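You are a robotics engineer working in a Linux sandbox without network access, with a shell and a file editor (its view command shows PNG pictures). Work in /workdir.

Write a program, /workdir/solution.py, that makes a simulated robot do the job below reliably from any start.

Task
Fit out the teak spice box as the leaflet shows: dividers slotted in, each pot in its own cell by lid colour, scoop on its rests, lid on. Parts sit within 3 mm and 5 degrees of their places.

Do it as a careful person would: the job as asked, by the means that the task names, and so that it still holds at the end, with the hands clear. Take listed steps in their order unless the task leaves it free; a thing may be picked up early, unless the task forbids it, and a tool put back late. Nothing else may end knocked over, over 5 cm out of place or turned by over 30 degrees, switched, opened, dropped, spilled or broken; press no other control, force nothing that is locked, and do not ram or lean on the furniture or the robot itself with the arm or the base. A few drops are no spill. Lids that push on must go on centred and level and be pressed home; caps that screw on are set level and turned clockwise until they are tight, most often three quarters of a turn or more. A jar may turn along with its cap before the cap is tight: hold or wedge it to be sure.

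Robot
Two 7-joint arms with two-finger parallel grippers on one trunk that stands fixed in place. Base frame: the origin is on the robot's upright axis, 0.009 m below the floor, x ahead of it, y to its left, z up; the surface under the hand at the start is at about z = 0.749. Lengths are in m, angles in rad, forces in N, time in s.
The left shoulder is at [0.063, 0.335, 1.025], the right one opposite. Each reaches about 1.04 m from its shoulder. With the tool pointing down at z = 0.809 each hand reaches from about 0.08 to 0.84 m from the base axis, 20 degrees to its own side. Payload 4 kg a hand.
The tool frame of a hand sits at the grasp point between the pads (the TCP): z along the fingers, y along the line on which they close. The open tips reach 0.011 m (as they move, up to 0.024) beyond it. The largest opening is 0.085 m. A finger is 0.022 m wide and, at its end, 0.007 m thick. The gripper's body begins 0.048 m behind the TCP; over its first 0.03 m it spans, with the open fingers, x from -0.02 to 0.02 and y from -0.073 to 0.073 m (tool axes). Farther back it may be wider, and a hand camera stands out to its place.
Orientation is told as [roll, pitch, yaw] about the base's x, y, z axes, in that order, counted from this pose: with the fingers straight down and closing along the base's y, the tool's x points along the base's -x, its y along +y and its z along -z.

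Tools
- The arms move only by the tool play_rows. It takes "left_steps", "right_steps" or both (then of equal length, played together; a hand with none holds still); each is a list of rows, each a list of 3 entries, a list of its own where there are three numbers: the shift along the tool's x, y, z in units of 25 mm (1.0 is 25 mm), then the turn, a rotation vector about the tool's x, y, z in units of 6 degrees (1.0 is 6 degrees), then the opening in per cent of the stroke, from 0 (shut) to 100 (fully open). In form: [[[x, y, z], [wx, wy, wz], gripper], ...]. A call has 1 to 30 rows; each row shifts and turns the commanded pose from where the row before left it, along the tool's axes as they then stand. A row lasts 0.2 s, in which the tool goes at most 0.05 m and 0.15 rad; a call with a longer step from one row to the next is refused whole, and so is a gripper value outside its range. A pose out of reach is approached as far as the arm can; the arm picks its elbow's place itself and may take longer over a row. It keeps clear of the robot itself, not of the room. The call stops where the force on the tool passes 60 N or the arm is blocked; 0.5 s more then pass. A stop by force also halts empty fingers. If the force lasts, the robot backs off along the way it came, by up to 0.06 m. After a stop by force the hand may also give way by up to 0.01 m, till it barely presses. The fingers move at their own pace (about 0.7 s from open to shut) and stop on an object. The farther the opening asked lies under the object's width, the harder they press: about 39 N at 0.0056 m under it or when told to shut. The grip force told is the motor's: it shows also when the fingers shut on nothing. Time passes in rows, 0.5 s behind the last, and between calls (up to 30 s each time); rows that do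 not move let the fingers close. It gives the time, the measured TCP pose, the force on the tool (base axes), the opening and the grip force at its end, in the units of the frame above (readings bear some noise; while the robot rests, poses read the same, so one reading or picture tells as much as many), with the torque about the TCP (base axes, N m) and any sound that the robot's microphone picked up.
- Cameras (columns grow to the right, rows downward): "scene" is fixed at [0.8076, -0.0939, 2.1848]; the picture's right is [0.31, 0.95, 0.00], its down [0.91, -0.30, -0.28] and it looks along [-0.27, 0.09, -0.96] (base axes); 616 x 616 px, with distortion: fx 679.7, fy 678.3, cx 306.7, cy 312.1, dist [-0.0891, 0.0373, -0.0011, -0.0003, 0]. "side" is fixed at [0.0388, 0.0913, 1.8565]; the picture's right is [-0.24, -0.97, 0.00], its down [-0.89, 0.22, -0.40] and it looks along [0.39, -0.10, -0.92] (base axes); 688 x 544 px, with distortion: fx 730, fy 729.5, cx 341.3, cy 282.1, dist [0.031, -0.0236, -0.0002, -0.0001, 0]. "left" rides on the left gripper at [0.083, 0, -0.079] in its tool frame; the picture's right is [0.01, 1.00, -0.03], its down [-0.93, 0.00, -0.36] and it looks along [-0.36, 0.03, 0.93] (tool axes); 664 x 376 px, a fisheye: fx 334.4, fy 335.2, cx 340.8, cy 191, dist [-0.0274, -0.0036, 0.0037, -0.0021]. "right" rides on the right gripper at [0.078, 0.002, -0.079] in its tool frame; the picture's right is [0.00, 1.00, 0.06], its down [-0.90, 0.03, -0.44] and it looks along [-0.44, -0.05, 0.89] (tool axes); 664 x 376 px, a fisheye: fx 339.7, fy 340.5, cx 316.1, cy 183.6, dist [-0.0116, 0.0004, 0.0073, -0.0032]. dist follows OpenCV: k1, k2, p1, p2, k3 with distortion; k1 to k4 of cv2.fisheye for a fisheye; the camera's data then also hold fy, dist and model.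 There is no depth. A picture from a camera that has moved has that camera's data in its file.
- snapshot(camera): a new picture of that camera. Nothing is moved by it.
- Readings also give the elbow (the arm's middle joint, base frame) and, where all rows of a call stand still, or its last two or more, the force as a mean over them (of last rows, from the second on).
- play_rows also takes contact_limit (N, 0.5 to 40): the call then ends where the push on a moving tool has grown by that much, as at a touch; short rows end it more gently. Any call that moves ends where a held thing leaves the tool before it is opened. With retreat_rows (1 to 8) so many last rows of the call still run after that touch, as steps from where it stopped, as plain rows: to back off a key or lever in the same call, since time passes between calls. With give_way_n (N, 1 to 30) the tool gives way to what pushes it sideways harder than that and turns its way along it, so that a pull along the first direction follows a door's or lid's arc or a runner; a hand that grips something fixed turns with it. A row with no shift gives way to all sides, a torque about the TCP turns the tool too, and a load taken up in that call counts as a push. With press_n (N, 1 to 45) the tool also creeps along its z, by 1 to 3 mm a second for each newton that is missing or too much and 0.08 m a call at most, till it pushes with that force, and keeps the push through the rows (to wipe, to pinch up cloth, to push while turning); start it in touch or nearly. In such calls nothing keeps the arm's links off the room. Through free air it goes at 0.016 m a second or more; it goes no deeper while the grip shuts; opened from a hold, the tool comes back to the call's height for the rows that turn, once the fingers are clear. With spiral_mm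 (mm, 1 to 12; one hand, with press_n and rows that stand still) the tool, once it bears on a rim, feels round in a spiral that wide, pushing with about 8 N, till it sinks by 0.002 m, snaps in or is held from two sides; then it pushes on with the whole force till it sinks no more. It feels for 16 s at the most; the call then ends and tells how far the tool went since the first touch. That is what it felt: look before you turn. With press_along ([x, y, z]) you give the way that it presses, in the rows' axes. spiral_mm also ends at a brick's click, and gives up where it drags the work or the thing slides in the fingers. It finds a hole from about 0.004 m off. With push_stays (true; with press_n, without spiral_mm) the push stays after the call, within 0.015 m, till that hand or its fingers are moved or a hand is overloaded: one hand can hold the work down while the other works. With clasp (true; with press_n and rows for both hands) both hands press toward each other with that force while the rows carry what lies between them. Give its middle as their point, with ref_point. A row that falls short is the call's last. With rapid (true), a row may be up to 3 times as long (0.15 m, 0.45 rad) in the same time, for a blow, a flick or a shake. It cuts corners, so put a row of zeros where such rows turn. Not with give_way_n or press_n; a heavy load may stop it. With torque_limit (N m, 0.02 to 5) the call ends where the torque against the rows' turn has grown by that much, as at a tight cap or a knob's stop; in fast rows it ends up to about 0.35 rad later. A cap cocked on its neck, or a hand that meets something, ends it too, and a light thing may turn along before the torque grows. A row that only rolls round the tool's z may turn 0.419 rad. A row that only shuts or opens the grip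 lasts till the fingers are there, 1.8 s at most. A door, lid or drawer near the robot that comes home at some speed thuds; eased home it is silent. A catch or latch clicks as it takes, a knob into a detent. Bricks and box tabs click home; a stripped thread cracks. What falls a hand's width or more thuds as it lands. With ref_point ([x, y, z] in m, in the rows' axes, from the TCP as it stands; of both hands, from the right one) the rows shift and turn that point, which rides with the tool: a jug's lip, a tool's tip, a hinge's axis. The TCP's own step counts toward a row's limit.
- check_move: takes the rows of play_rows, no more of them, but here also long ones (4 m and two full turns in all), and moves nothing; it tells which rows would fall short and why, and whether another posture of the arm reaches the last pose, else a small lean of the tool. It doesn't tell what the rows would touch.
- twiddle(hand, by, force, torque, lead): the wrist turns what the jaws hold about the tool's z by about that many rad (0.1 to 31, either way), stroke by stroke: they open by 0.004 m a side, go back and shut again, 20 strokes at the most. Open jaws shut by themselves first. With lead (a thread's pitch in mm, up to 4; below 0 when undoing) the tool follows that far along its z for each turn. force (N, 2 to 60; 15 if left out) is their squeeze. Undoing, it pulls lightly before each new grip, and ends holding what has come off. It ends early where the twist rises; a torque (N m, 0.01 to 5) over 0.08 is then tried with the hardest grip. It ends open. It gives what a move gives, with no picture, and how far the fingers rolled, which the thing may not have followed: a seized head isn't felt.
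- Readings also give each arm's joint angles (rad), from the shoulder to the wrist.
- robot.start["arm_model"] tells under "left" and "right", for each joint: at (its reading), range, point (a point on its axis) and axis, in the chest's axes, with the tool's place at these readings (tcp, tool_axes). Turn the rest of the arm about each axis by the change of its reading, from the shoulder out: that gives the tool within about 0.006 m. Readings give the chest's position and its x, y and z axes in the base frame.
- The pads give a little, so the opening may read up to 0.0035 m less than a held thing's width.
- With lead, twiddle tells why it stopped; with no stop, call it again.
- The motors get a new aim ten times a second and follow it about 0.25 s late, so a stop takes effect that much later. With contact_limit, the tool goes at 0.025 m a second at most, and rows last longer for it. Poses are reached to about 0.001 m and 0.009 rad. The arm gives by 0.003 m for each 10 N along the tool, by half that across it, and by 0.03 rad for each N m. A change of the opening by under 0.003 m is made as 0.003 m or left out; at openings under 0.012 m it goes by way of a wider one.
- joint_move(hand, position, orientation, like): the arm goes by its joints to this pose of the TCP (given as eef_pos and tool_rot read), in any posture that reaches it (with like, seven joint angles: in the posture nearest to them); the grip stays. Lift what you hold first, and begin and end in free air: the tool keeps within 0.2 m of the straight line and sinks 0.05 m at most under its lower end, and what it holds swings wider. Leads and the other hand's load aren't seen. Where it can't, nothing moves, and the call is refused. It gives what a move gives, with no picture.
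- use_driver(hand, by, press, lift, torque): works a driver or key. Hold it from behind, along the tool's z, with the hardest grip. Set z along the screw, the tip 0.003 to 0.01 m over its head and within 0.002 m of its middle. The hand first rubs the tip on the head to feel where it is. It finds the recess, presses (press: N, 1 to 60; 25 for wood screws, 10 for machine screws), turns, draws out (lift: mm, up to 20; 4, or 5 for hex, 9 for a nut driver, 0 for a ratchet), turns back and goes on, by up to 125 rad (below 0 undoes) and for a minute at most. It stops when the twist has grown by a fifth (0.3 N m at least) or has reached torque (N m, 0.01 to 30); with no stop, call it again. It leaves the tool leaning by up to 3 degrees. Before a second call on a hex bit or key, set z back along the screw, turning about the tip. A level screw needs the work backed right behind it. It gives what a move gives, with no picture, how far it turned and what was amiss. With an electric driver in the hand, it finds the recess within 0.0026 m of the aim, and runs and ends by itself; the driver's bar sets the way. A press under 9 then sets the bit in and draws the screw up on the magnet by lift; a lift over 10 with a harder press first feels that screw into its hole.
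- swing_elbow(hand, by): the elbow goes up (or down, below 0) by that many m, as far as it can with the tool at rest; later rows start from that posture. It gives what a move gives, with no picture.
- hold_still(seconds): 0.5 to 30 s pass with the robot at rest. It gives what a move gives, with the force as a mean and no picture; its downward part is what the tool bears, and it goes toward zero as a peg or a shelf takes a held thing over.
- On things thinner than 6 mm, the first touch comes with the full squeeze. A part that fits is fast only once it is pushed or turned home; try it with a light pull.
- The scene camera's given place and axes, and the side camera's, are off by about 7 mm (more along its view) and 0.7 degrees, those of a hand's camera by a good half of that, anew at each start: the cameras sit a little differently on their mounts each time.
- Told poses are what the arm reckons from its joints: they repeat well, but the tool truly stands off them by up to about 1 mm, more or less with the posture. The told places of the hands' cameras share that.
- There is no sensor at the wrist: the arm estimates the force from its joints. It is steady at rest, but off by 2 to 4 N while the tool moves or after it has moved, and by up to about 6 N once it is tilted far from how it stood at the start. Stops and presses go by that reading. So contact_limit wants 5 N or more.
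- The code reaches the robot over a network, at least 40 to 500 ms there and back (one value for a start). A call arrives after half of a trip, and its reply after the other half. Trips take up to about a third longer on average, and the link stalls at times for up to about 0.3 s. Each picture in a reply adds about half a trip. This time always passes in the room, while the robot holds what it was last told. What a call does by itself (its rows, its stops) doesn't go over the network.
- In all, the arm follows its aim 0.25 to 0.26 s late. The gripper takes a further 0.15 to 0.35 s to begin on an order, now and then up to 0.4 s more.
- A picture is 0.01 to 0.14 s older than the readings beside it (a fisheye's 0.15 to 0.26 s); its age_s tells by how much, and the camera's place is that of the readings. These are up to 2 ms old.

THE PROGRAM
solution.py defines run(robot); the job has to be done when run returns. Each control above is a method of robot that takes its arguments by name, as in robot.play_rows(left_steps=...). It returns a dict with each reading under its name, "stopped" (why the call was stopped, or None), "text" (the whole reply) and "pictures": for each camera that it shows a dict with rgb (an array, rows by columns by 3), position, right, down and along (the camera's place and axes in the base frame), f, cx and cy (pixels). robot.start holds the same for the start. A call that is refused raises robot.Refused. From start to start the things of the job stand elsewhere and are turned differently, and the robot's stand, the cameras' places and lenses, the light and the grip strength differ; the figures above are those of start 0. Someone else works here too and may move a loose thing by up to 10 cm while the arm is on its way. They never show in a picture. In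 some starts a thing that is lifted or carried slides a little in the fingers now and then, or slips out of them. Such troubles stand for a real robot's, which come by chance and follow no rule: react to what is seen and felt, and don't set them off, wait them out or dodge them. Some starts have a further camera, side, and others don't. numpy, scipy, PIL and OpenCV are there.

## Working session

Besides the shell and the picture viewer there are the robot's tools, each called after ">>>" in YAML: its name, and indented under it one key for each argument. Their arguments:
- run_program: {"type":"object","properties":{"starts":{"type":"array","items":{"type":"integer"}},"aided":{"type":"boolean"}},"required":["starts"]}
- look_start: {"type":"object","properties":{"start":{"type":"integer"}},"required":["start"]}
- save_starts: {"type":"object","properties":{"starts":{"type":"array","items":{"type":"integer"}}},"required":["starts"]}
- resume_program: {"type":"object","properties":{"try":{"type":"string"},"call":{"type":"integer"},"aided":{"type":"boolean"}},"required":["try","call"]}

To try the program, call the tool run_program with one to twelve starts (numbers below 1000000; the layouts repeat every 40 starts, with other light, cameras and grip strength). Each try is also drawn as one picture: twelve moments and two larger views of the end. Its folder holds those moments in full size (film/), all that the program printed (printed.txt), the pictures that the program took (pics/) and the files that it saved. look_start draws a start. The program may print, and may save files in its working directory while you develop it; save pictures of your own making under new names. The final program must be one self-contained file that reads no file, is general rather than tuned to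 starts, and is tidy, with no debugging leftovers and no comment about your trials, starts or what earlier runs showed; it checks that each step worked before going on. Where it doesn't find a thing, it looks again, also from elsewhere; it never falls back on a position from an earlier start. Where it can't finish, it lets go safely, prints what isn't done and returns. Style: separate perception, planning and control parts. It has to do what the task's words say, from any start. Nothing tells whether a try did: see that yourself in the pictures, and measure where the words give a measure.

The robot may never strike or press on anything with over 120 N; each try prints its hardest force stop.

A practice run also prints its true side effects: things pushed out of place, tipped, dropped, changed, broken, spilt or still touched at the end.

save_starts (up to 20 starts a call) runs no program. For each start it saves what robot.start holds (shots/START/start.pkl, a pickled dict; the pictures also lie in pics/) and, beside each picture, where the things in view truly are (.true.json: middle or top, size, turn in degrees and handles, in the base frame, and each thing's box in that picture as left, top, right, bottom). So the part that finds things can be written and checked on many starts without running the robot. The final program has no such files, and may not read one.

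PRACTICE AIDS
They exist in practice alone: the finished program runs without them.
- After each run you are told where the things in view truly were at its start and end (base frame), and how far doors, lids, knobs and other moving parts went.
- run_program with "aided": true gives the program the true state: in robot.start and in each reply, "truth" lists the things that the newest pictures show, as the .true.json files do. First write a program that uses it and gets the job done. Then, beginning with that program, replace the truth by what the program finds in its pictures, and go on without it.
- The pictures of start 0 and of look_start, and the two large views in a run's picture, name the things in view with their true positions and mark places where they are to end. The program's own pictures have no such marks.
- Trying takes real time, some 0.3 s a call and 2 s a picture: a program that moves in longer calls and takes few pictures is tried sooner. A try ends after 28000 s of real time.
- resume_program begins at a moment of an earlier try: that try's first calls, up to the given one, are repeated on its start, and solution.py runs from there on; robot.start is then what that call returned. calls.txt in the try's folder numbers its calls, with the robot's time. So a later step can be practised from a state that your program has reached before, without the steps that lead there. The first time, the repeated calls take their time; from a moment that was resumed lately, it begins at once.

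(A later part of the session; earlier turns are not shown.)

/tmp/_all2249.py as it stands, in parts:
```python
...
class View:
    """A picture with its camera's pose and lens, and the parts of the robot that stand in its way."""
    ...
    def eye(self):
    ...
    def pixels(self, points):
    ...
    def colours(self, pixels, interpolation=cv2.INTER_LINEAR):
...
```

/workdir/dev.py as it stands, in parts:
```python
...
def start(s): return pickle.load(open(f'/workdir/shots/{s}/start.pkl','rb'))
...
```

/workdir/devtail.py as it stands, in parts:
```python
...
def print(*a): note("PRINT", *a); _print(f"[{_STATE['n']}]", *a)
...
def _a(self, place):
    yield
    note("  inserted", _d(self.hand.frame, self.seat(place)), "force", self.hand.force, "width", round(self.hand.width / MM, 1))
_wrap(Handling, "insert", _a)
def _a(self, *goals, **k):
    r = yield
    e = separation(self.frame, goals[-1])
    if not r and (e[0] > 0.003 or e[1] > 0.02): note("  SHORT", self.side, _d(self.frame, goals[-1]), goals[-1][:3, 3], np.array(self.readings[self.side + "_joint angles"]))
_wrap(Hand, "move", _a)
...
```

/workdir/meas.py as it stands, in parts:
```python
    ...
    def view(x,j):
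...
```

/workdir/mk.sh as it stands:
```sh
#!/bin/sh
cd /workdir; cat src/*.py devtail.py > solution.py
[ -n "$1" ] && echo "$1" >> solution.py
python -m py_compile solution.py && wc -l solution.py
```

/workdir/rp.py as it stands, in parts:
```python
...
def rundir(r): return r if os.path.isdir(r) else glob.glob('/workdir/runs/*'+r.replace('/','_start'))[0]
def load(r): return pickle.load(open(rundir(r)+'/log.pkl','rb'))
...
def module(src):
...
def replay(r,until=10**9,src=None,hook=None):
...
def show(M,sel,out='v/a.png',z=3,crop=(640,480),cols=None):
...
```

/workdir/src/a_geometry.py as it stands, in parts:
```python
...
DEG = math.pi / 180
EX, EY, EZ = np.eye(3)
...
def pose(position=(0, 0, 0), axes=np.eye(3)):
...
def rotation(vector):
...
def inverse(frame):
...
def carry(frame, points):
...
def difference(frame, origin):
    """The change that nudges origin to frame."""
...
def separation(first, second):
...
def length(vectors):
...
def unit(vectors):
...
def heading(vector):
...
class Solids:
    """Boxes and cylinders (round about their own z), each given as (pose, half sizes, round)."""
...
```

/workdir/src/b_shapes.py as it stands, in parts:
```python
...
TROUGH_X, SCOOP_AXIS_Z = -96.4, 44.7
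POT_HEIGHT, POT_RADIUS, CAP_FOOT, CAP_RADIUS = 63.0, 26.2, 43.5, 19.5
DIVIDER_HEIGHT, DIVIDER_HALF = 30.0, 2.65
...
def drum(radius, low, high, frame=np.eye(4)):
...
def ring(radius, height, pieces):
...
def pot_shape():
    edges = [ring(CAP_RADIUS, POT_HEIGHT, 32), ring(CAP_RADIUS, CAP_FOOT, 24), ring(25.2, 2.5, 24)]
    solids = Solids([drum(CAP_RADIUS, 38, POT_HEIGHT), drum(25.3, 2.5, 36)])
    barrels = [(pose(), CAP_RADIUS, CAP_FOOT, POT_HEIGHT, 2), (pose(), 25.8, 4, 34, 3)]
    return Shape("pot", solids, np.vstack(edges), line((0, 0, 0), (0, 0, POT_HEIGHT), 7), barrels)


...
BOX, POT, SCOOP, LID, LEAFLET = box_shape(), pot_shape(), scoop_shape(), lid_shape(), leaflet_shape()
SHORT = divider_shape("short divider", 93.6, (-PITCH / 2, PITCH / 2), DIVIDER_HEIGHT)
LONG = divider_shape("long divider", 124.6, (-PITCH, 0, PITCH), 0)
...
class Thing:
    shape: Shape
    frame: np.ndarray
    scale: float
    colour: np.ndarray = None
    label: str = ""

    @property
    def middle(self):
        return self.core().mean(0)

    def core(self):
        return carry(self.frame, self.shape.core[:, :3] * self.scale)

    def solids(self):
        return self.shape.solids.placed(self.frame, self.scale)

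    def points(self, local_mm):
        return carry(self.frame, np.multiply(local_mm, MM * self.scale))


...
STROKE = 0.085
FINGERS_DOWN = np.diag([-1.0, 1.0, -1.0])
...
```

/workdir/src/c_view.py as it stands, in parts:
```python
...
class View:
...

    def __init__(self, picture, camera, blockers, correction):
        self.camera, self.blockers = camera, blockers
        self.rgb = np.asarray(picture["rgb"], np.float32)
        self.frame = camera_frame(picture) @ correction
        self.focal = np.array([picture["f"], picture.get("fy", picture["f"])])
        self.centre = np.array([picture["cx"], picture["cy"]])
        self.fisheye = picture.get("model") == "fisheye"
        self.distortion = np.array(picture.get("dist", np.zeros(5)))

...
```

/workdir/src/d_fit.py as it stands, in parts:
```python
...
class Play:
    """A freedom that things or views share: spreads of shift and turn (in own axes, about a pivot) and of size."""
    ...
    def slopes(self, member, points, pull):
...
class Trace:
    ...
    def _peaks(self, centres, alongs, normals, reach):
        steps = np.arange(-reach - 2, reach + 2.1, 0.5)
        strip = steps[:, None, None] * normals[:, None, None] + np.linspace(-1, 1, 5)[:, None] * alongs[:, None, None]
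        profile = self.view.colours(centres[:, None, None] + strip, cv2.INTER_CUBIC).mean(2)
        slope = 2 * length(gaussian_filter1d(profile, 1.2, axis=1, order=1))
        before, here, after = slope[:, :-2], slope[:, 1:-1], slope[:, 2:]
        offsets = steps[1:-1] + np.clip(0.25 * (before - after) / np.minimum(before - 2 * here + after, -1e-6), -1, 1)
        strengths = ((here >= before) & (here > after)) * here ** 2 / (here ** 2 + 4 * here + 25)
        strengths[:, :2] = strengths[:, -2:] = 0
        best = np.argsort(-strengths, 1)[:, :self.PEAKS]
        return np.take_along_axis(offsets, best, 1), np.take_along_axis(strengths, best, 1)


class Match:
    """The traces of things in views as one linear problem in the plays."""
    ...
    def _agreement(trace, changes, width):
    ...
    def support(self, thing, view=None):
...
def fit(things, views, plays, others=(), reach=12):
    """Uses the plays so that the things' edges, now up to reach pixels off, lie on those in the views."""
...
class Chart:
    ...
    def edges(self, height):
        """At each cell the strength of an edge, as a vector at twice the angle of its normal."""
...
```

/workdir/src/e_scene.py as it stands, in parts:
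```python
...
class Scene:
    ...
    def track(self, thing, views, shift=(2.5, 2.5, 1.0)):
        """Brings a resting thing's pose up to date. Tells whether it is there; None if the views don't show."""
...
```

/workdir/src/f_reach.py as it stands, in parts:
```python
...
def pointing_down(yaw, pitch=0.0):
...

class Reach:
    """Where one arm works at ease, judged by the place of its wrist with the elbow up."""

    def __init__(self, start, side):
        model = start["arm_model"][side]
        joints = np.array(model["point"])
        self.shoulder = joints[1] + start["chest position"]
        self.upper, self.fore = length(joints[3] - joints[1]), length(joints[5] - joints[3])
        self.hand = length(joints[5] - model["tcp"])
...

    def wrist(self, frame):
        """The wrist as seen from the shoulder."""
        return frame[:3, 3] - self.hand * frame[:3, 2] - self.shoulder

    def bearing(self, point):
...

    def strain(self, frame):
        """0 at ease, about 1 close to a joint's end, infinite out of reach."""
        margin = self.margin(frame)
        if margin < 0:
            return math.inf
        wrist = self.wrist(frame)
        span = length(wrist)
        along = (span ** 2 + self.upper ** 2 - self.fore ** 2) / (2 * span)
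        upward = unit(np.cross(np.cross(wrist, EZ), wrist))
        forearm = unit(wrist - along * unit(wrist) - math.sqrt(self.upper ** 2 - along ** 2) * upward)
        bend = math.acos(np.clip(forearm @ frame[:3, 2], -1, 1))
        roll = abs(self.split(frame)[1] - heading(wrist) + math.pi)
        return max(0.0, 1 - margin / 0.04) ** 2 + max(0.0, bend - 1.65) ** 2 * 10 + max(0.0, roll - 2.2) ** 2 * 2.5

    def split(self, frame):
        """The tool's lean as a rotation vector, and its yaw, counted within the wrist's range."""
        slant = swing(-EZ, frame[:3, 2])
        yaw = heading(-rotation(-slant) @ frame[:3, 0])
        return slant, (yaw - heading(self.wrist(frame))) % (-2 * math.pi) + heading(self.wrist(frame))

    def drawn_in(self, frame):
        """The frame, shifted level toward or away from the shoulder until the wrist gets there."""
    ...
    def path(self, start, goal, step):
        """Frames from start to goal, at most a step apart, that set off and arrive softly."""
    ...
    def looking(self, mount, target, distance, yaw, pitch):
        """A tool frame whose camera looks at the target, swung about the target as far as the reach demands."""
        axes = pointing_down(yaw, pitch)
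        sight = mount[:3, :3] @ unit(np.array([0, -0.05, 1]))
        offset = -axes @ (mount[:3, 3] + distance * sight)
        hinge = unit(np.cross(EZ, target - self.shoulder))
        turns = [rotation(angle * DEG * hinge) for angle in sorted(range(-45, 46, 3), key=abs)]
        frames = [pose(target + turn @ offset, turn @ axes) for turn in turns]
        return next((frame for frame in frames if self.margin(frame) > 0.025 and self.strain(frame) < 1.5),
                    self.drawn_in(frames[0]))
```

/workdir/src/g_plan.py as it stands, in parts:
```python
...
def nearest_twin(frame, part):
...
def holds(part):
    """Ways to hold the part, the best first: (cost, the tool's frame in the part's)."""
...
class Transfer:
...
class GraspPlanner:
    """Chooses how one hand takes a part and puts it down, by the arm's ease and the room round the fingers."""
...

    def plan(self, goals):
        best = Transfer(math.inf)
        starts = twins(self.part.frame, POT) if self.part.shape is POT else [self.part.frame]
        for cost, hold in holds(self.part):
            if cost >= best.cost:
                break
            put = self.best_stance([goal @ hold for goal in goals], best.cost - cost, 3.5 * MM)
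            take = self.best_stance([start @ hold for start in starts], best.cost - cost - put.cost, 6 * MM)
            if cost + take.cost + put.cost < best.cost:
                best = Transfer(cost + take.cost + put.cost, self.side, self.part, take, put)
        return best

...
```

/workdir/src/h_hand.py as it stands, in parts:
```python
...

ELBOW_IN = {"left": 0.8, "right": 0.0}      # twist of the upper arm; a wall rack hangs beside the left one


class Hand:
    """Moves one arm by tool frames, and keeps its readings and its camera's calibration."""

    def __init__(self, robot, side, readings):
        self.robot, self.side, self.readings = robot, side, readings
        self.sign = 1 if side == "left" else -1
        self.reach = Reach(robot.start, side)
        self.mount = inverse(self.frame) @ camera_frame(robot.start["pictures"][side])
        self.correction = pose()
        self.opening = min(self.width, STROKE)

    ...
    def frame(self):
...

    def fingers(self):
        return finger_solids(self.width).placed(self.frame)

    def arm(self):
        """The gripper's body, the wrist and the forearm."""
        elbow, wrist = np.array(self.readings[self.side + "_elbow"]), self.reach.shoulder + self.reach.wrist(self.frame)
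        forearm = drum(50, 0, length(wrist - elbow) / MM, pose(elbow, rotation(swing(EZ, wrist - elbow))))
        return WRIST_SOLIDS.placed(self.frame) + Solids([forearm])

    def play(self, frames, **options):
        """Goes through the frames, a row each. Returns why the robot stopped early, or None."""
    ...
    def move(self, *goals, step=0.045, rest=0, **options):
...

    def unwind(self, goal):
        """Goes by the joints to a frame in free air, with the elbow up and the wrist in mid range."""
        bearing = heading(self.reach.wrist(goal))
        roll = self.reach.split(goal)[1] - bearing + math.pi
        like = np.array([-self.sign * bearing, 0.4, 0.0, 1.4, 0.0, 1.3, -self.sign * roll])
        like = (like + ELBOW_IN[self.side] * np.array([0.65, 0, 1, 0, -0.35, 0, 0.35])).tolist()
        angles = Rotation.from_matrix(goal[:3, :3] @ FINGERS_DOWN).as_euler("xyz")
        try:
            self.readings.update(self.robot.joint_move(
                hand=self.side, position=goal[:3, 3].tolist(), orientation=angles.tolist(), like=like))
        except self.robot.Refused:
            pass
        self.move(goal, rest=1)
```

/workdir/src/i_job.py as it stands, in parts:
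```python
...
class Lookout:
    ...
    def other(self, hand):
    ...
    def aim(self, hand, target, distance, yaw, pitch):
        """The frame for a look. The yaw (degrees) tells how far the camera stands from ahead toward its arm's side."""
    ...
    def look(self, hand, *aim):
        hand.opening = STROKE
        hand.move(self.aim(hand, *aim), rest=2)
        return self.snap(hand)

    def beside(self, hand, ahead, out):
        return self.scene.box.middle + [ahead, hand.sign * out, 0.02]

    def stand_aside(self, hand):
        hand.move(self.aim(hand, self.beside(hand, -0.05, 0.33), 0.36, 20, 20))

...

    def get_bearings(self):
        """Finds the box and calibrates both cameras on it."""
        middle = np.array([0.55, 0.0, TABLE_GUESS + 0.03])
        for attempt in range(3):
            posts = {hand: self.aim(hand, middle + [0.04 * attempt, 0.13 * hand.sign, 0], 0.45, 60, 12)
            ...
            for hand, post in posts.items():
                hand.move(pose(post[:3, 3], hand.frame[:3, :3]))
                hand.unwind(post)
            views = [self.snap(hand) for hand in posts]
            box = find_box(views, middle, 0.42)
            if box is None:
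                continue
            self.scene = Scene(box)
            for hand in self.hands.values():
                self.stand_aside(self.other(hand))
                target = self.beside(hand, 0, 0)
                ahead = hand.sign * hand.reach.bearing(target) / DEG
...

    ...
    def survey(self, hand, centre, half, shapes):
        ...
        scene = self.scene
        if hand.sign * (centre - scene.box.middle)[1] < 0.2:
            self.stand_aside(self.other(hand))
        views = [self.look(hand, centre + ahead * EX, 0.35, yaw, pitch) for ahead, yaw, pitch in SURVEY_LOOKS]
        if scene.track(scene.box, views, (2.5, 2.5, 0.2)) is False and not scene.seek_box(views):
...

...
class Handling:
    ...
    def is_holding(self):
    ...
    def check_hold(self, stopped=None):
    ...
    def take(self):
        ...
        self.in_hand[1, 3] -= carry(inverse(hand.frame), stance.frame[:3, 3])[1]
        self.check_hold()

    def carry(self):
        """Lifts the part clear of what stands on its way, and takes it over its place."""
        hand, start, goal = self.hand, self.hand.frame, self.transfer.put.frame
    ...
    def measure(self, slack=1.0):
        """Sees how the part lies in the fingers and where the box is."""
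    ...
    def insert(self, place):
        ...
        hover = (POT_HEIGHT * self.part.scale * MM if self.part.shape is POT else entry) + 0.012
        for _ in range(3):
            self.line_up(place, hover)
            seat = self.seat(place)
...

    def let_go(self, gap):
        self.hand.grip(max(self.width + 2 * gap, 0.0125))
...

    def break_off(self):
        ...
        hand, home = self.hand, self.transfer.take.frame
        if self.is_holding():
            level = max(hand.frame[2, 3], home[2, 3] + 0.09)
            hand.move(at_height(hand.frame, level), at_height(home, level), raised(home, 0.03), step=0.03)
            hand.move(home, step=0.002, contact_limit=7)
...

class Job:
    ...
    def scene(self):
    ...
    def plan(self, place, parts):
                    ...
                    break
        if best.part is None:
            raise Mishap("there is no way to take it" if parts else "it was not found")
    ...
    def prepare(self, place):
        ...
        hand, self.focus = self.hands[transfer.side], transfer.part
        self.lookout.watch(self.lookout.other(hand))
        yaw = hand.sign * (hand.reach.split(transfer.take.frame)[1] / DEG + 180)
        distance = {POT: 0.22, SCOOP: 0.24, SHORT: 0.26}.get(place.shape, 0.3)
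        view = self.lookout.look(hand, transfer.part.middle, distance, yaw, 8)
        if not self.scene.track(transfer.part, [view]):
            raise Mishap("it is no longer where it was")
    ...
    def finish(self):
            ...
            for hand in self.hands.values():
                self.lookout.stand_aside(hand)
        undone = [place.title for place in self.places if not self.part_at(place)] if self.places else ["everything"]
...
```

View /workdir/v/a.png

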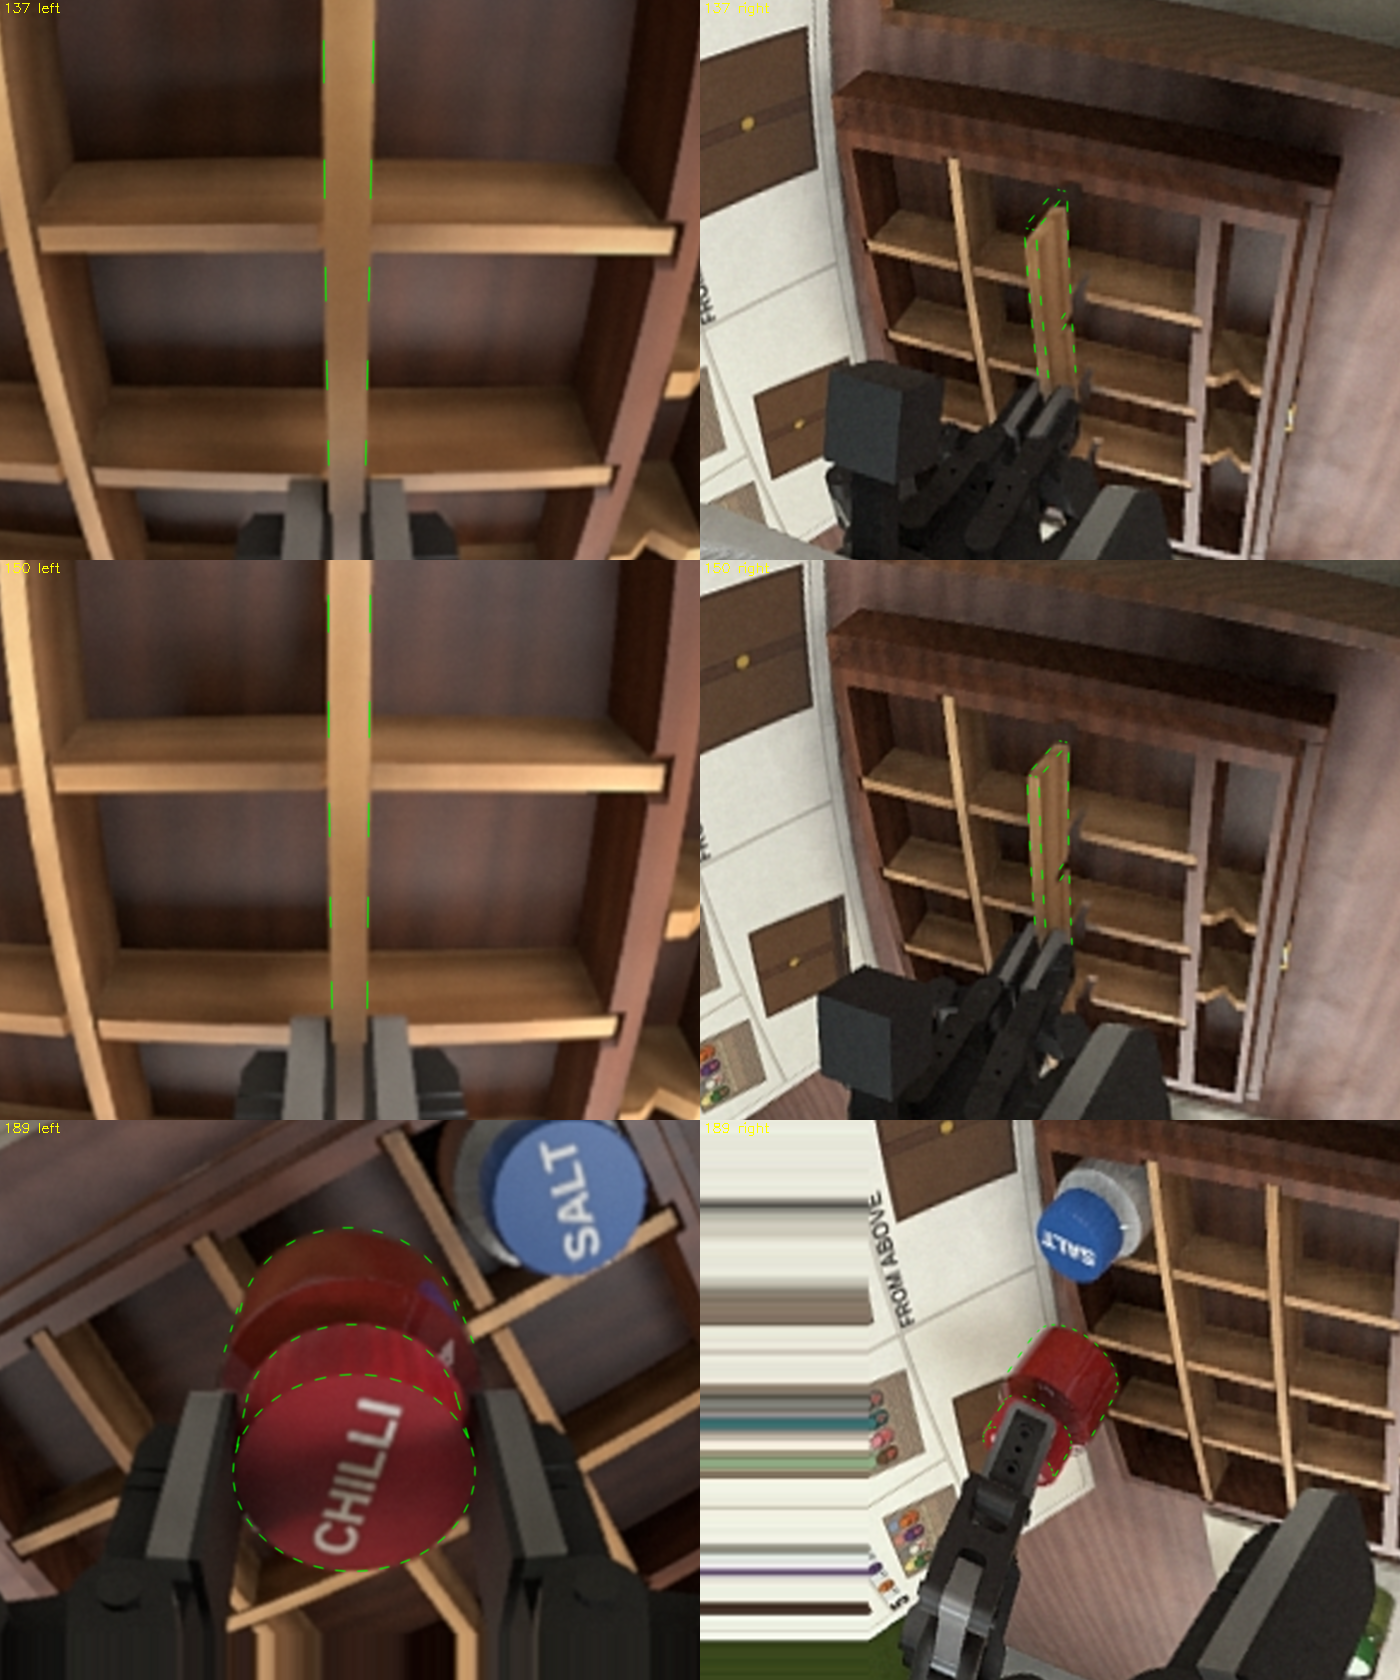

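```bash
cd /workdir && cat > kin.py <<'EOF'
from rp import *
exec(open('src/a_geometry.py').read())
np.set_printoptions(precision=2,suppress=True,linewidth=170)
class Arm:
    def __init__(s,st,side):
        m=st['arm_model'][side]; s.at=np.array(m['at']); s.P=np.array(m['point']); s.A=unit(np.array(m['axis'])); s.tcp=np.array(m['tcp']); s.R=np.array(m['tool_axes']); s.c=np.array(st['chest position'])
        s.R=Rotation.from_euler('xyz',st[side+'_tool_rot']).as_matrix()@np.diag([-1,1,-1.])
    def fk(s,q):
        T=pose(s.c);P=[];A=[]
        for p,a,d in zip(s.P,s.A,q-s.at):
            P.append(carry(T,p));A.append(T[:3,:3]@a); R=rotation(a*d); T=T@pose(p-R@p,R)
        T=T@pose(s.tcp,s.R);P=np.array(P);A=np.array(A)
        return T,np.r_[np.cross(A,T[:3,3]-P).T,A.T],P
    def swing(s,q):
        P=s.fk(q)[2]; w=unit(P[5]-P[1]); up=unit(EZ-w*w[2]); sd=np.cross(w,up); e=P[3]-P[1]; return math.atan2(e@sd,e@up)/DEG
    def rows(s,q,rows,W=np.ones(7)):
        T=s.fk(q)[0]; q=q.copy()
        for sh,tu,g in rows:
            T=T@pose(np.array(sh)*.025,rotation(np.array(tu)*6*DEG))
            for k in (.34,.5,1,1):
                F,J,_=s.fk(q); q+=W*(np.linalg.pinv(J*W)@difference(T,F))*k
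        return q
if __name__=='__main__':
  for r in ('008/0',):
    st,log=load(r); a=Arm(st,'left'); q=np.array(st['left_joint angles']); t=0
    for i,(n,k,c) in enumerate(log):
        if 'left_joint angles' not in c: continue
        q1=np.array(c['left_joint angles'])
        if n=='joint_move': print(i+1,n,k['hand'],round(c['time_s']-t,1),np.array(k['like']),c[k['hand']+'_joint angles'],round(a.swing(q1)))
        if 'left_steps' in k and (len(k['left_steps'])>9) and i<172:
            p=a.rows(q,k['left_steps']); print(i+1,len(k['left_steps']),q1,'swing %.1f -> %.1f pred %.1f'%(a.swing(q),a.swing(q1),a.swing(p)))
        q=q1; t=c['time_s']
EOF
python kin.py
```

```text
2 joint_move right 12.8 [ 0.46  0.4   0.    1.4   0.    1.3  -1.51] [0.604, 0.48, 0.293, 1.031, 0.073, 1.614, -1.381] 25
4 11 [ 0.95  0.73  1.38  0.96 -0.75  1.9  -3.06] swing 25.0 -> 57.3 pred 34.0
5 joint_move left 5.9 [ 1.07  0.4   0.8   1.4  -0.28  1.3  -1.31] [0.826, 0.513, 0.574, 1.004, -0.065, 1.653, -1.372] 19
9 12 [ 0.82 -0.07  0.52  2.06  0.31  0.88 -0.81] swing 19.2 -> -2.5 pred -2.7
21 19 [ 0.72  0.57  0.52  1.42 -0.57  1.21 -1.6 ] swing -2.5 -> 16.9 pred 17.1
23 16 [ 1.21  0.87  0.57  1.24 -0.08  1.14 -1.6 ] swing 16.9 -> 24.4 pred 24.7
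25 17 [ 1.36  0.26  0.49  1.85  0.37  0.71 -1.01] swing 24.4 -> 8.1 pred 8.2
27 17 [ 0.67  0.76  0.07  1.22 -0.06  1.16  0.33] swing 8.1 -> 2.1 pred 1.2
29 15 [ 0.77  0.91 -0.06  0.71  0.18  1.62  0.99] swing 2.1 -> -4.4 pred -3.8
31 23 [ 0.7  -0.06  0.4   2.03  0.3   0.9  -0.8 ] swing -4.4 -> -1.8 pred -1.8
42 18 [ 0.5   0.06  0.67  1.92 -0.28  1.03  1.07] swing -1.8 -> 3.0 pred 3.2
44 14 [ 0.74  0.26  0.82  1.73 -0.23  1.04  0.15] swing 3.0 -> 13.6 pred 11.8
46 11 [ 0.9  -0.32  0.27  2.26  0.42  1.01 -1.1 ] swing 13.6 -> -8.3 pred -11.2
48 16 [ 0.77  0.22  0.47  1.73  0.16  1.21 -1.59] swing -8.3 -> 7.0 pred 6.6
50 10 [ 0.71  0.15  0.39  1.89 -0.36  1.1  -1.56] swing 7.0 -> 4.0 pred 4.1
106 11 [ 0.66  0.02  0.44  2.09  0.15  1.05 -1.72] swing 4.0 -> 0.9 pred 1.0
110 13 [ 0.17  0.48  0.31  2.33 -0.41  0.38 -0.95] swing 8.5 -> 7.7 pred 7.7
113 30 [ 0.51  0.93 -0.3   1.03  0.26  1.22  0.75] swing 8.2 -> -15.3 pred -16.3
119 20 [ 0.52  1.05 -0.31  0.99  0.3   1.14  0.84] swing -16.6 -> -16.6 pred -16.5
125 30 [ 0.59 -0.06  0.33  2.16  0.18  1.06 -1.78] swing -16.8 -> -1.4 pred -1.5
130 13 [-0.1   0.46  0.26  2.39 -0.67  0.47 -0.46] swing 7.0 -> 6.1 pred 6.0
133 30 [ 0.61  0.78 -0.18  1.32  0.25  1.15  0.37] swing 6.3 -> -8.2 pred -8.9
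139 20 [ 0.65  0.98 -0.25  1.07  0.35  1.24  0.71] swing -13.3 -> -13.1 pred -13.1
147 20 [ 0.58  0.94 -0.29  1.17  0.32  1.11  0.74] swing -14.4 -> -14.4 pred -14.4
155 20 [ 0.53  0.92 -0.32  1.29  0.3   0.94  0.76] swing -15.6 -> -15.5 pred -15.5
161 20 [ 0.07  0.55  0.07  1.58 -0.04  0.87  0.02] swing -15.7 -> 1.4 pred 1.7
165 13 [ 0.08  0.72  0.06  1.57 -0.05  0.7   0.  ] swing 1.9 -> 1.6 pred 1.6
168 23 [ 0.68  0.94 -0.06  0.87  0.08  1.16 -0.14] swing 1.7 -> -4.1 pred -3.9
```

```bash
cd /workdir && cat > dump.py <<'EOF'
from rp import *
def dump(r):
    f=rundir(r)+'/fits.pkl'
    if not os.path.exists(f):
        M=replay(r); ids={}; VV=[]
        def tv(v):
            if id(v) not in ids: ids[id(v)]=len(VV); VV.append({**v.__dict__,'rgb':cv2.imencode('.png',v.rgb.astype(np.uint8))[1],'blockers':v.blockers.items})
            return ids[id(v)]
        tt=lambda t:(t.shape.kind,t.frame,t.scale)
        pickle.dump(([(n,tt(t),[tv(v) for v in V],[tt(o) for o in O],s) for n,t,V,O,s in M._FITS],VV),open(f,'wb'))
    return pickle.load(open(f,'rb'))
def fits(M,r,kind,sel=lambda n,s,V:True):
    F,VV=dump(r); S={s.kind:s for s in (M.BOX,M.POT,M.SCOOP,M.LID,M.LEAFLET,M.SHORT,M.LONG)}
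    def mv(i):
        v=M.View.__new__(M.View); v.__dict__.update(VV[i]); v.rgb=cv2.imdecode(v.rgb,1).astype(np.float32); v.blockers=M.Solids(v.blockers); return v
    mt=lambda t:M.Thing(S[t[0]],t[1],t[2])
    for n,t,V,O,s in F:
        if kind in t[0] and sel(n,s,V): yield n,mt(t),[mv(i) for i in V],[mt(o) for o in O]
def current():
    os.system('cat src/*.py > /tmp/cur%d.py'%os.getpid()); return module('/tmp/cur%d.py'%os.getpid())
EOF
cat > refine.py <<'EOF'
from dump import *
np.set_printoptions(precision=2,suppress=True,linewidth=170)
def refine(M,runs,kind,bases,minsup=.55,sel=None):
    MM=1e-3; names=list(bases)+['bias']; H=np.eye(len(names))*.1; g=np.zeros(len(names)); cnt=0; sup=[]; hit={k:[] for k in bases}
    for r in runs:
        for n,t,V,O in fits(M,r,kind,sel or (lambda n,s,V:s>minsup and len(V)>1)):
            plays=[M.Play([t],1,1)]+[M.Play([v],.4,.07) for v in V]
            m=M.fit([t],V,plays,O,reach=5); m=M.Match([t],V,plays,O,4); K=[]; sup.append(m.support(t))
            for tr in m.traces:
                P=M.carry(M.inverse(t.frame),tr.points)/t.scale/MM; T=M.unit(tr.extents@t.frame[:3,:3]); pull=tr.slopes[:,:3]*t.scale
                c=tr.view.pixels(tr.points); nn=M.unit(tr.view.pixels(tr.points+tr.extents)-c)[:,::-1]*[1,-1]
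                a,b=[tr.view.colours(c+nn*e).sum(-1)+10 for e in(2,-2)]
                K.append(np.c_[np.array([(pull*f(P,T)).sum(1) for f in bases.values()]).T,(a-b)/(a+b)])
                for k,f in bases.items(): hit[k]+=list(m._agreement(tr,m.change,.8).max(1)[M.length(f(P,T))>0])
            if not K: continue
            K=np.vstack(K); ag=m._agreement(m,m.change,1.5); w=ag.max(1)/m.blur**4/.25; res=m.offsets[np.arange(len(ag)),ag.argmax(1)]; J=m.slopes
            A=np.linalg.inv((J.T*w)@J+np.eye(J.shape[1])); B=(K.T*w)@J
            H+=(K.T*w)@K-B@A@B.T; g+=(K.T*w)@res-B@A@((J.T*w)@res); cnt+=1
    C=np.linalg.inv(H); x=C@g
    print(kind,cnt,'sup',np.percentile(sup,[0,10,50]),' '.join(f'{k} {v:+.2f}({np.mean(hit.get(k,[0])):.2f})' for k,v,s in zip(names,x,np.sqrt(np.diag(C)))))
at=lambda v,x:(np.abs(v-x)<.05)[:,None]
rad=lambda P:P*[1,1,0]/np.hypot(P[:,0],P[:,1])[:,None]
X,Y,Z=np.eye(3)
def potbases(M):
    E=M.POT.edges[:,:3]*1e3; b={}
    for r,z in sorted({(round(float(np.hypot(*e[:2])),2),round(float(e[2]),2)) for e in E}):
        b[f'r{r}@{z}']=lambda P,T,z=z:rad(P)*at(P[:,2],z)*at(T[:,2],0); b[f'z{z}']=lambda P,T,z=z:Z*at(P[:,2],z)*at(T[:,2],0)
    for B in M.POT.barrels: b[f'barrel{B[1]}']=lambda P,T,r=B[1]:rad(P)*at(np.hypot(P[:,0],P[:,1]),r)*at(T[:,2],1)
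    b.pop(f'z{M.POT_HEIGHT}'); return b
def planes(sh):
    b={}; E=sh.edges*1e3
    for ax in range(3):
        for v in sorted({round(float(abs(e[ax]) if ax<2 else e[ax]),2) for e in E if e[3+ax]==0}):
            b[f'{"xyz"[ax]}{v}']=lambda P,T,ax=ax,v=v:np.eye(3)[ax]*(np.sign(P[:,ax:ax+1]) if ax<2 else 1)*at(np.abs(P[:,ax]),v)*at(T[:,ax],0)
    return b
if __name__=='__main__':
    runs=sys.argv[2:]
    for r in runs: dump(r)
    M=current()
    for k in sys.argv[1].split(','):
        if k=='pot': b=potbases(M)
        else:
            b=planes(getattr(M,k.upper())); b.pop(max((q for q in b if q[0]=='z' and q!='z45.2'),key=lambda q:float(q[1:])))
        refine(M,runs,k,b,.5 if k in('pot','box') else .68)
EOF
time python refine.py pot,short,long,box 008/0 008/1 008/2
cat > t8.py <<'EOF'
from kin import *
for side,sign in (('left',1),('right',-1)):
    st,log=load('008/0'); a=Arm(st,side)
    for i in (10,24,52,112):
        q=np.array([c for n,k,c in log[:i] if 'time_s' in c][-1][side+'_joint angles']); T,J,P=a.fk(q)
        u,f=unit(P[3]-P[1]),unit(P[5]-P[3]); h=unit(np.cross(u,f)); fr=lambda z:np.c_[np.cross(h,z),h,z]
        e=np.r_[Rotation.from_matrix(fr(u)).as_euler('ZYZ'),math.acos(u@f),Rotation.from_matrix(fr(f).T@T[:3,:3]@np.diag([-1,-1,1])).as_euler('ZYZ')]; e[::2]*=-sign
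        print(side,q,e-q)
EOF
python t8.py
```

```text
pot 65 sup [0.55 0.6  0.69] r19.5@43.5 +0.63(0.72) z43.5 +1.32(0.72) r19.5@63.0 -0.08(0.71) r25.2@2.5 -0.00(0.67) z2.5 +0.68(0.67) barrel19.5 +0.52(0.72) barrel25.8 -0.42(0.66) bias -0.54(0.00)
short 32 sup [0.69 0.7  0.79] x2.65 +0.09(0.83) y26.5 -0.01(0.64) y27.8 -0.06(0.69) y34.2 -0.23(0.71) y35.5 -0.04(0.69) y93.6 +0.00(0.84) z0.0 +0.09(0.84) bias -0.24(0.00)
long 17 sup [0.74 0.74 0.79] x2.65 +0.08(0.80) y3.2 +0.02(0.67) y4.5 +0.00(nan) y57.5 +0.00(nan) y58.8 +0.06(0.76) y65.2 -0.31(0.58) y66.5 +0.00(nan) y124.6 -0.10(0.80) z0.0 +0.66(0.75) bias -0.21(0.00)
box 43 sup [0.58 0.62 0.7 ] x11.3 +0.12(0.53) x17.8 +0.28(0.57) x44.2 -0.16(0.51) x50.7 -0.10(0.59) x73.9 +0.19(0.73) x82.6 +0.17(0.87) x106.8 -0.32(0.68) x110.2 +0.23(0.90) x117.3 +0.43(0.64) x125.3 +0.22(0.66) y3.25 -0.10(0.55) y26.7 -0.11(0.87) y33.3 -0.03(0.90) y58.75 +0.00(0.56) y65.25 -0.07(0.52) y121.35 -0.04(0.65) y131.9 +0.10(0.45) y139.9 +0.42(0.50) z2.9 -0.16(0.55) z10.9 -0.07(0.58) z32.1 -0.33(0.57) z45.2 -0.07(0.88) bias -0.32(0.00)
left [ 0.82 -0.07  0.52  2.06  0.31  0.88 -0.81] [-3.11  0.12  2.1  -0.01 -0.62  0.01  1.65]
left [ 1.21  0.87  0.57  1.24 -0.08  1.14 -1.6 ] [-0.    0.01 -1.12 -0.01  0.15 -0.    3.22]
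left [ 0.7   0.15  0.39  1.89 -0.36  1.1  -1.56] [-0.01  0.01 -0.76 -0.01  0.71 -0.01  3.14]
left [ 0.21  0.45  0.35  2.32 -0.38  0.43 -0.98] [-0.    0.01 -0.66 -0.01  0.74 -0.01  2.  ]
right [ 0.44  0.47  0.25  1.61 -0.42  1.05 -1.61] [-0.    0.   -0.48 -0.    0.83 -0.01  3.24]
right [ 0.22  0.01  0.22  1.99  0.16  0.82 -0.43] [-0.04  0.   -0.38 -0.   -0.32  0.    0.89]
right [-0.29  0.01 -0.18  2.29 -0.18  0.86  1.71] [-0.13 -0.    0.53  0.    0.37 -0.   -3.4 ]
right [ 0.08  0.13 -0.03  1.98 -0.29  1.07 -1.36] [-0.   -0.    0.08  0.    0.58 -0.    2.75]
numpy/_core/fromnumeric.py:3860: RuntimeWarning: Mean of empty slice.
  return _methods._mean(a, axis=axis, dtype=dtype,
numpy/_core/_methods.py:144: RuntimeWarning: invalid value encountered in scalar divide
  ret = ret.dtype.type(ret / rcount)

real	1m45.611s
user	1m44.375s
sys	0m1.204s
```

```bash
cd /workdir && cat > ed.py <<'EOF'
import glob
def sub(part,*pairs):
    p=glob.glob(f'/workdir/src/{part}_*.py')[0] if len(part)==1 else '/workdir/'+part; s=open(p).read()
    for a,b in zip(pairs[::2],pairs[1::2]):
        if isinstance(a,tuple):
            assert s.count(a[0])==1,(part,a[0],s.count(a[0])); i=s.index(a[0]); j=s.index(a[1],i+1) if a[1] else len(s); s=s[:i]+b+s[j:]
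        else:
            assert s.count(a)==1,(part,a,s.count(a)); s=s.replace(a,b)
    open(p,'w').write(s)
EOF
python - <<'EOF'
from ed import sub
sub('b','63.0, 26.2, 43.5, 19.5','63.0, 26.0, 44.6, 20.1',
 'ring(CAP_RADIUS, POT_HEIGHT, 32)','ring(19.5, POT_HEIGHT, 32)','ring(25.2, 2.5, 24)','ring(25.2, 3, 24)',
 'drum(CAP_RADIUS, 38, POT_HEIGHT), drum(25.3, 2.5, 36)','drum(CAP_RADIUS, 36, POT_HEIGHT), drum(25.3, 2.5, 36)','(pose(), 25.8, 4, 34, 3)','(pose(), 25.5, 4, 34, 3)')
sub('d',('        slope = 2 * length(gaussian','        strengths[:, :2]'),'''        contrast, slope = (2 * length(gaussian_filter1d(levels, 1.2, axis=1, order=1))
                           for levels in (profile, np.abs(profile) ** 2.2))     # edges blur in linear light
        before, here, after = slope[:, :-2], slope[:, 1:-1], slope[:, 2:]
        offsets = steps[1:-1] + np.clip(0.25 * (before - after) / np.minimum(before - 2 * here + after, -1e-6), -1, 1)
        strengths = ((here >= before) & (here > after)) * (contrast ** 2 / (contrast ** 2 + 3 * contrast + 16))[:, 1:-1]
''')
sub('f',('class Reach:','    def wrist('),'''ELBOW_IN = {"left": 24 * DEG, "right": 0.0}     # the left elbow keeps away from the rack on the wall


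class Reach:
    """Where one arm works at ease, judged by its joint angles with the elbow up."""

    def __init__(self, start, side):
        model = start["arm_model"][side]
        joints = np.array(model["point"])
        self.sign, self.elbow_in = (1 if side == "left" else -1), ELBOW_IN[side]
        self.shoulder = joints[1] + start["chest position"]
        self.upper, self.fore = length(joints[3] - joints[1]), length(joints[5] - joints[3])
        self.hand = length(joints[5] - model["tcp"])
        self.limits = np.array(model["range"])[:, 1]
        self.nearest = length(self.upper * EX + self.fore * rotation(self.limits[3] * EZ)[:, 0]) + 0.012
        self.farthest = self.upper + self.fore - 0.012

''',('    def strain(','    def split('),'''    def _elbow_axes(self, frame):
        """Toward the wrist, and square to that upward and inward."""
        ahead = unit(self.wrist(frame))
        inward = unit(np.cross(ahead, EZ))
        return np.array([ahead, np.cross(inward, ahead), self.sign * inward])

    def elbow_drift(self, frame, elbow):
        """By what angle the elbow stands farther inward than it should."""
        _, upward, inward = self._elbow_axes(frame) @ (elbow - self.shoulder)
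        return math.atan2(inward, upward) - self.elbow_in

    def joints(self, frame):
        axes, span = self._elbow_axes(frame), np.clip(length(self.wrist(frame)), self.nearest, self.farthest)
        along = (span ** 2 + self.upper ** 2 - self.fore ** 2) / (2 * span)
        off = math.sqrt(self.upper ** 2 - along ** 2)
        elbow = np.array([along, off * math.cos(self.elbow_in), off * math.sin(self.elbow_in)]) @ axes
        links = unit(elbow), unit(span * axes[0] - elbow)
        bend = swing(*links)
        upper, fore = (np.c_[np.cross(unit(bend), link), unit(bend), link] for link in links)
        first, last = (Rotation.from_matrix(turn).as_euler("ZYZ")
                       for turn in (upper, fore.T @ frame[:3, :3] * [-1, -1, 1]))
        return np.r_[first, length(bend), last] * [-self.sign, 1, self.sign, 1, self.sign, 1, self.sign]

    def strain(self, frame):
        """0 at ease, about 1 close to a joint's end or in an awkward posture, infinite out of reach."""
        margin, wrist = self.margin(frame), self.wrist(frame)
        if margin < 0:
            return math.inf
        joints = self.joints(frame)
        spare = self.limits - np.abs(joints)
        forward = joints[1] * math.cos(self.sign * joints[0] + heading(wrist))
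        outboard = min(wrist[1], -self.hand * frame[1, 2]) if self.elbow_in else 0.0
        troubles = [1 - margin / 0.04, 1.3 - spare[5] / 0.25, 1.3 - spare[6] / 0.55, 1.5 - joints[5] / 0.2,
                    1 - forward / 0.12, outboard / 0.03]
        return (np.maximum(troubles, 0) ** 2).sum() if spare.min() > 0.03 else math.inf

''','self.strain(frame) < 1.5),\n                    self.drawn_in(frames[0]))','self.strain(frame) < 0.8),\n                    self.drawn_in(min(frames, key=self.strain)))',
 ('        return next((frame for frame',None),'''        easy = next((frame for frame in frames if self.margin(frame) > 0.025 and self.strain(frame) < 0.8), None)
        return self.drawn_in(min(frames, key=self.strain)) if easy is None else easy

    def parked(self):
        """High above the table, out of the other arm's way."""
        axes = rotation(-55 * DEG * EY) @ pointing_down(-math.pi)
        return pose(self.shoulder + [0.41, -0.04, 0.46] + self.hand * axes[:, 2], axes)
''')
sub('h',('ELBOW_IN =','class Hand'),'','''        self.sign = 1 if side == "left" else -1
        self.reach = Reach(robot.start, side)
''','''        self.reach = Reach(robot.start, side)
        self.sign = self.reach.sign
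''',('    @property\n    def force','    def fingers'),'''    @property
    def elbow(self):
        return np.array(self.readings[self.side + "_elbow"])

''','elbow, wrist = np.array(self.readings[self.side + "_elbow"]), ','elbow, wrist = self.elbow, ',
('    def unwind(',None),'''    def unwind(self, goal):
        """Goes by the joints to a frame in free air, with the elbow where it belongs and the wrist in mid range."""
        angles = Rotation.from_matrix(goal[:3, :3] @ FINGERS_DOWN).as_euler("xyz")
        try:
            self.readings.update(self.robot.joint_move(hand=self.side, position=goal[:3, 3].tolist(),
                                                       orientation=angles.tolist(),
                                                       like=self.reach.joints(goal).tolist()))
        except self.robot.Refused:
            self.move(goal)

    def travel(self, goal):
        """Takes the open hand through free air. The elbow drifts in such moves, and is brought back."""
        self.opening = STROKE
        if not -14 * DEG < self.reach.elbow_drift(self.frame, self.elbow) < 22 * DEG:
            self.unwind(self.frame)
        self.move(goal, rest=2)
        if not -14 * DEG < self.reach.elbow_drift(self.frame, self.elbow) < 22 * DEG:
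            self.unwind(goal)
            self.play([self.frame] * 2)
''')
sub('i','''        hand.opening = STROKE
        hand.move(self.aim(hand, *aim), rest=2)
''','''        hand.travel(self.aim(hand, *aim))
''',('    def stand_aside(','    def get_bearings'),'''    def is_on_side(self, hand, point, out=0.16):
        return hand.sign * (point - self.scene.box.middle)[1] > out

    def park(self, hand):
        if separation(hand.reach.parked(), hand.frame)[0] > 0.02:
            hand.travel(hand.reach.parked())

    def watch(self, hand, shape):
        """Stands the hand where it sees from the side how the other one puts a part of the shape into the box."""
        if shape is LONG:
            post = self.aim(hand, self.beside(hand, -0.04, 0.03), 0.38, 150, -12)
        else:
            post = self.aim(hand, self.beside(hand, -0.1, 0.1), 0.36, 85, -15)
        worker = self.other(hand)
        if separation(post, hand.frame)[0] > 0.03:
            if worker.opening >= worker.width - 0.003 and not self.is_on_side(worker, worker.frame[:3, 3]):
                self.park(worker)
            hand.travel(post)

''','''                hand.move(pose(post[:3, 3], hand.frame[:3, :3]))
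                hand.unwind(post)
''','''                hand.unwind(post)
                hand.travel(post)
''','''                self.stand_aside(self.other(hand))
                target = self.beside''','''                self.park(self.other(hand))
                target = self.beside''','''            for hand in self.hands.values():
                self.park''','''            for hand in reversed(posts):
                self.park''','''            self.stand_aside(self.other(hand))
            target = leaflet''','''            self.park(self.other(hand))
            target = leaflet''','''        if hand.sign * (centre - scene.box.middle)[1] < 0.2:
            self.stand_aside(self.other(hand))
''','''        self.park(self.other(hand))
''','''            self.check_hold()
            if (hand.frame - seat)[2, 3] < max(end, 0) + 1.5 * MM:
                return
''','''            self.check_hold()
            if (hand.frame - seat)[2, 3] < max(end, 0) + 2 * MM and (self.part.shape is POT or self.is_home(place)):
                return
''','''    def let_go(''','''    def is_home(self, place):
        self.measure()
        home = replace(self.part, frame=nearest_twin(place.frame(self.scene.box), self.part))
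        return length(self.part.core() - home.core()).max() < (5 if self.part.shape is SCOOP else 2.5) * MM

    def let_go(''','''        for _ in range(3):
            self.line_up''','''        self.lookout.watch(self.lookout.other(hand), place.shape)
        for _ in range(3):
            self.line_up''','''        if self.is_holding():
            level''','''        if self.is_holding():
            self.lookout.park(self.lookout.other(hand))
            level''',
('        best = Transfer(math.inf)\n        for part in parts','        if best.part is None'),'''        best = Transfer(math.inf)
        choices = [(0.0 if self.lookout.is_on_side(hand, part.middle, 0.0) else 1.2, hand, part)
                   for hand in self.hands.values() for part in parts]
        for crossing, hand, part in sorted(choices, key=lambda choice: choice[0]):
            best = GraspPlanner(self.scene, part, hand.side, hand.reach).improve(best, goals, crossing)
''',('        self.lookout.watch(self.lookout.other(hand))\n','        if not self.scene.track(transfer.part'),'''        if self.lookout.is_on_side(hand, transfer.part.middle):
            self.lookout.watch(self.lookout.other(hand), place.shape)
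        else:
            self.lookout.park(self.lookout.other(hand))
        view = self.lookout.look_closely(hand, transfer.part, hand.reach.split(transfer.take.frame)[1])
''','''    def beside(''','''    def look_closely(self, hand, part, yaw):
        """A look before a grasp with that yaw. A long part is seen broadside instead, so that both its ends show."""
        if part.shape in (SHORT, LONG, SCOOP):
            easiest = hand.reach.bearing(part.middle) - math.pi
            yaw = easiest + math.remainder(heading(part.frame[:3, 1]) + math.pi / 2 - easiest, math.pi)
        distance = {LONG: 0.23, LID: 0.32}.get(part.shape, 0.21)
        return self.look(hand, part.middle, distance, hand.sign * (yaw / DEG + 180), 8)

    def beside(''','self.lookout.stand_aside(hand)','self.lookout.park(hand)')
sub('g','''    def plan(self, goals):
        best = Transfer(math.inf)
''','''    def improve(self, best, goals, surcharge):
        """A transfer to one of the goals that costs less than the best so far, or else that one."""
''','''        for cost, hold in holds(self.part):
''','''        for cost, hold in holds(self.part):
            cost += surcharge
''')
sub('devtail.py','self.hand.force','self.hand.readings[self.hand.side + "_force"]','e[0] > 0.003 or','e[0] > 0.0045 or')
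EOF
./mk.sh
```

```text
1568 solution.py
```

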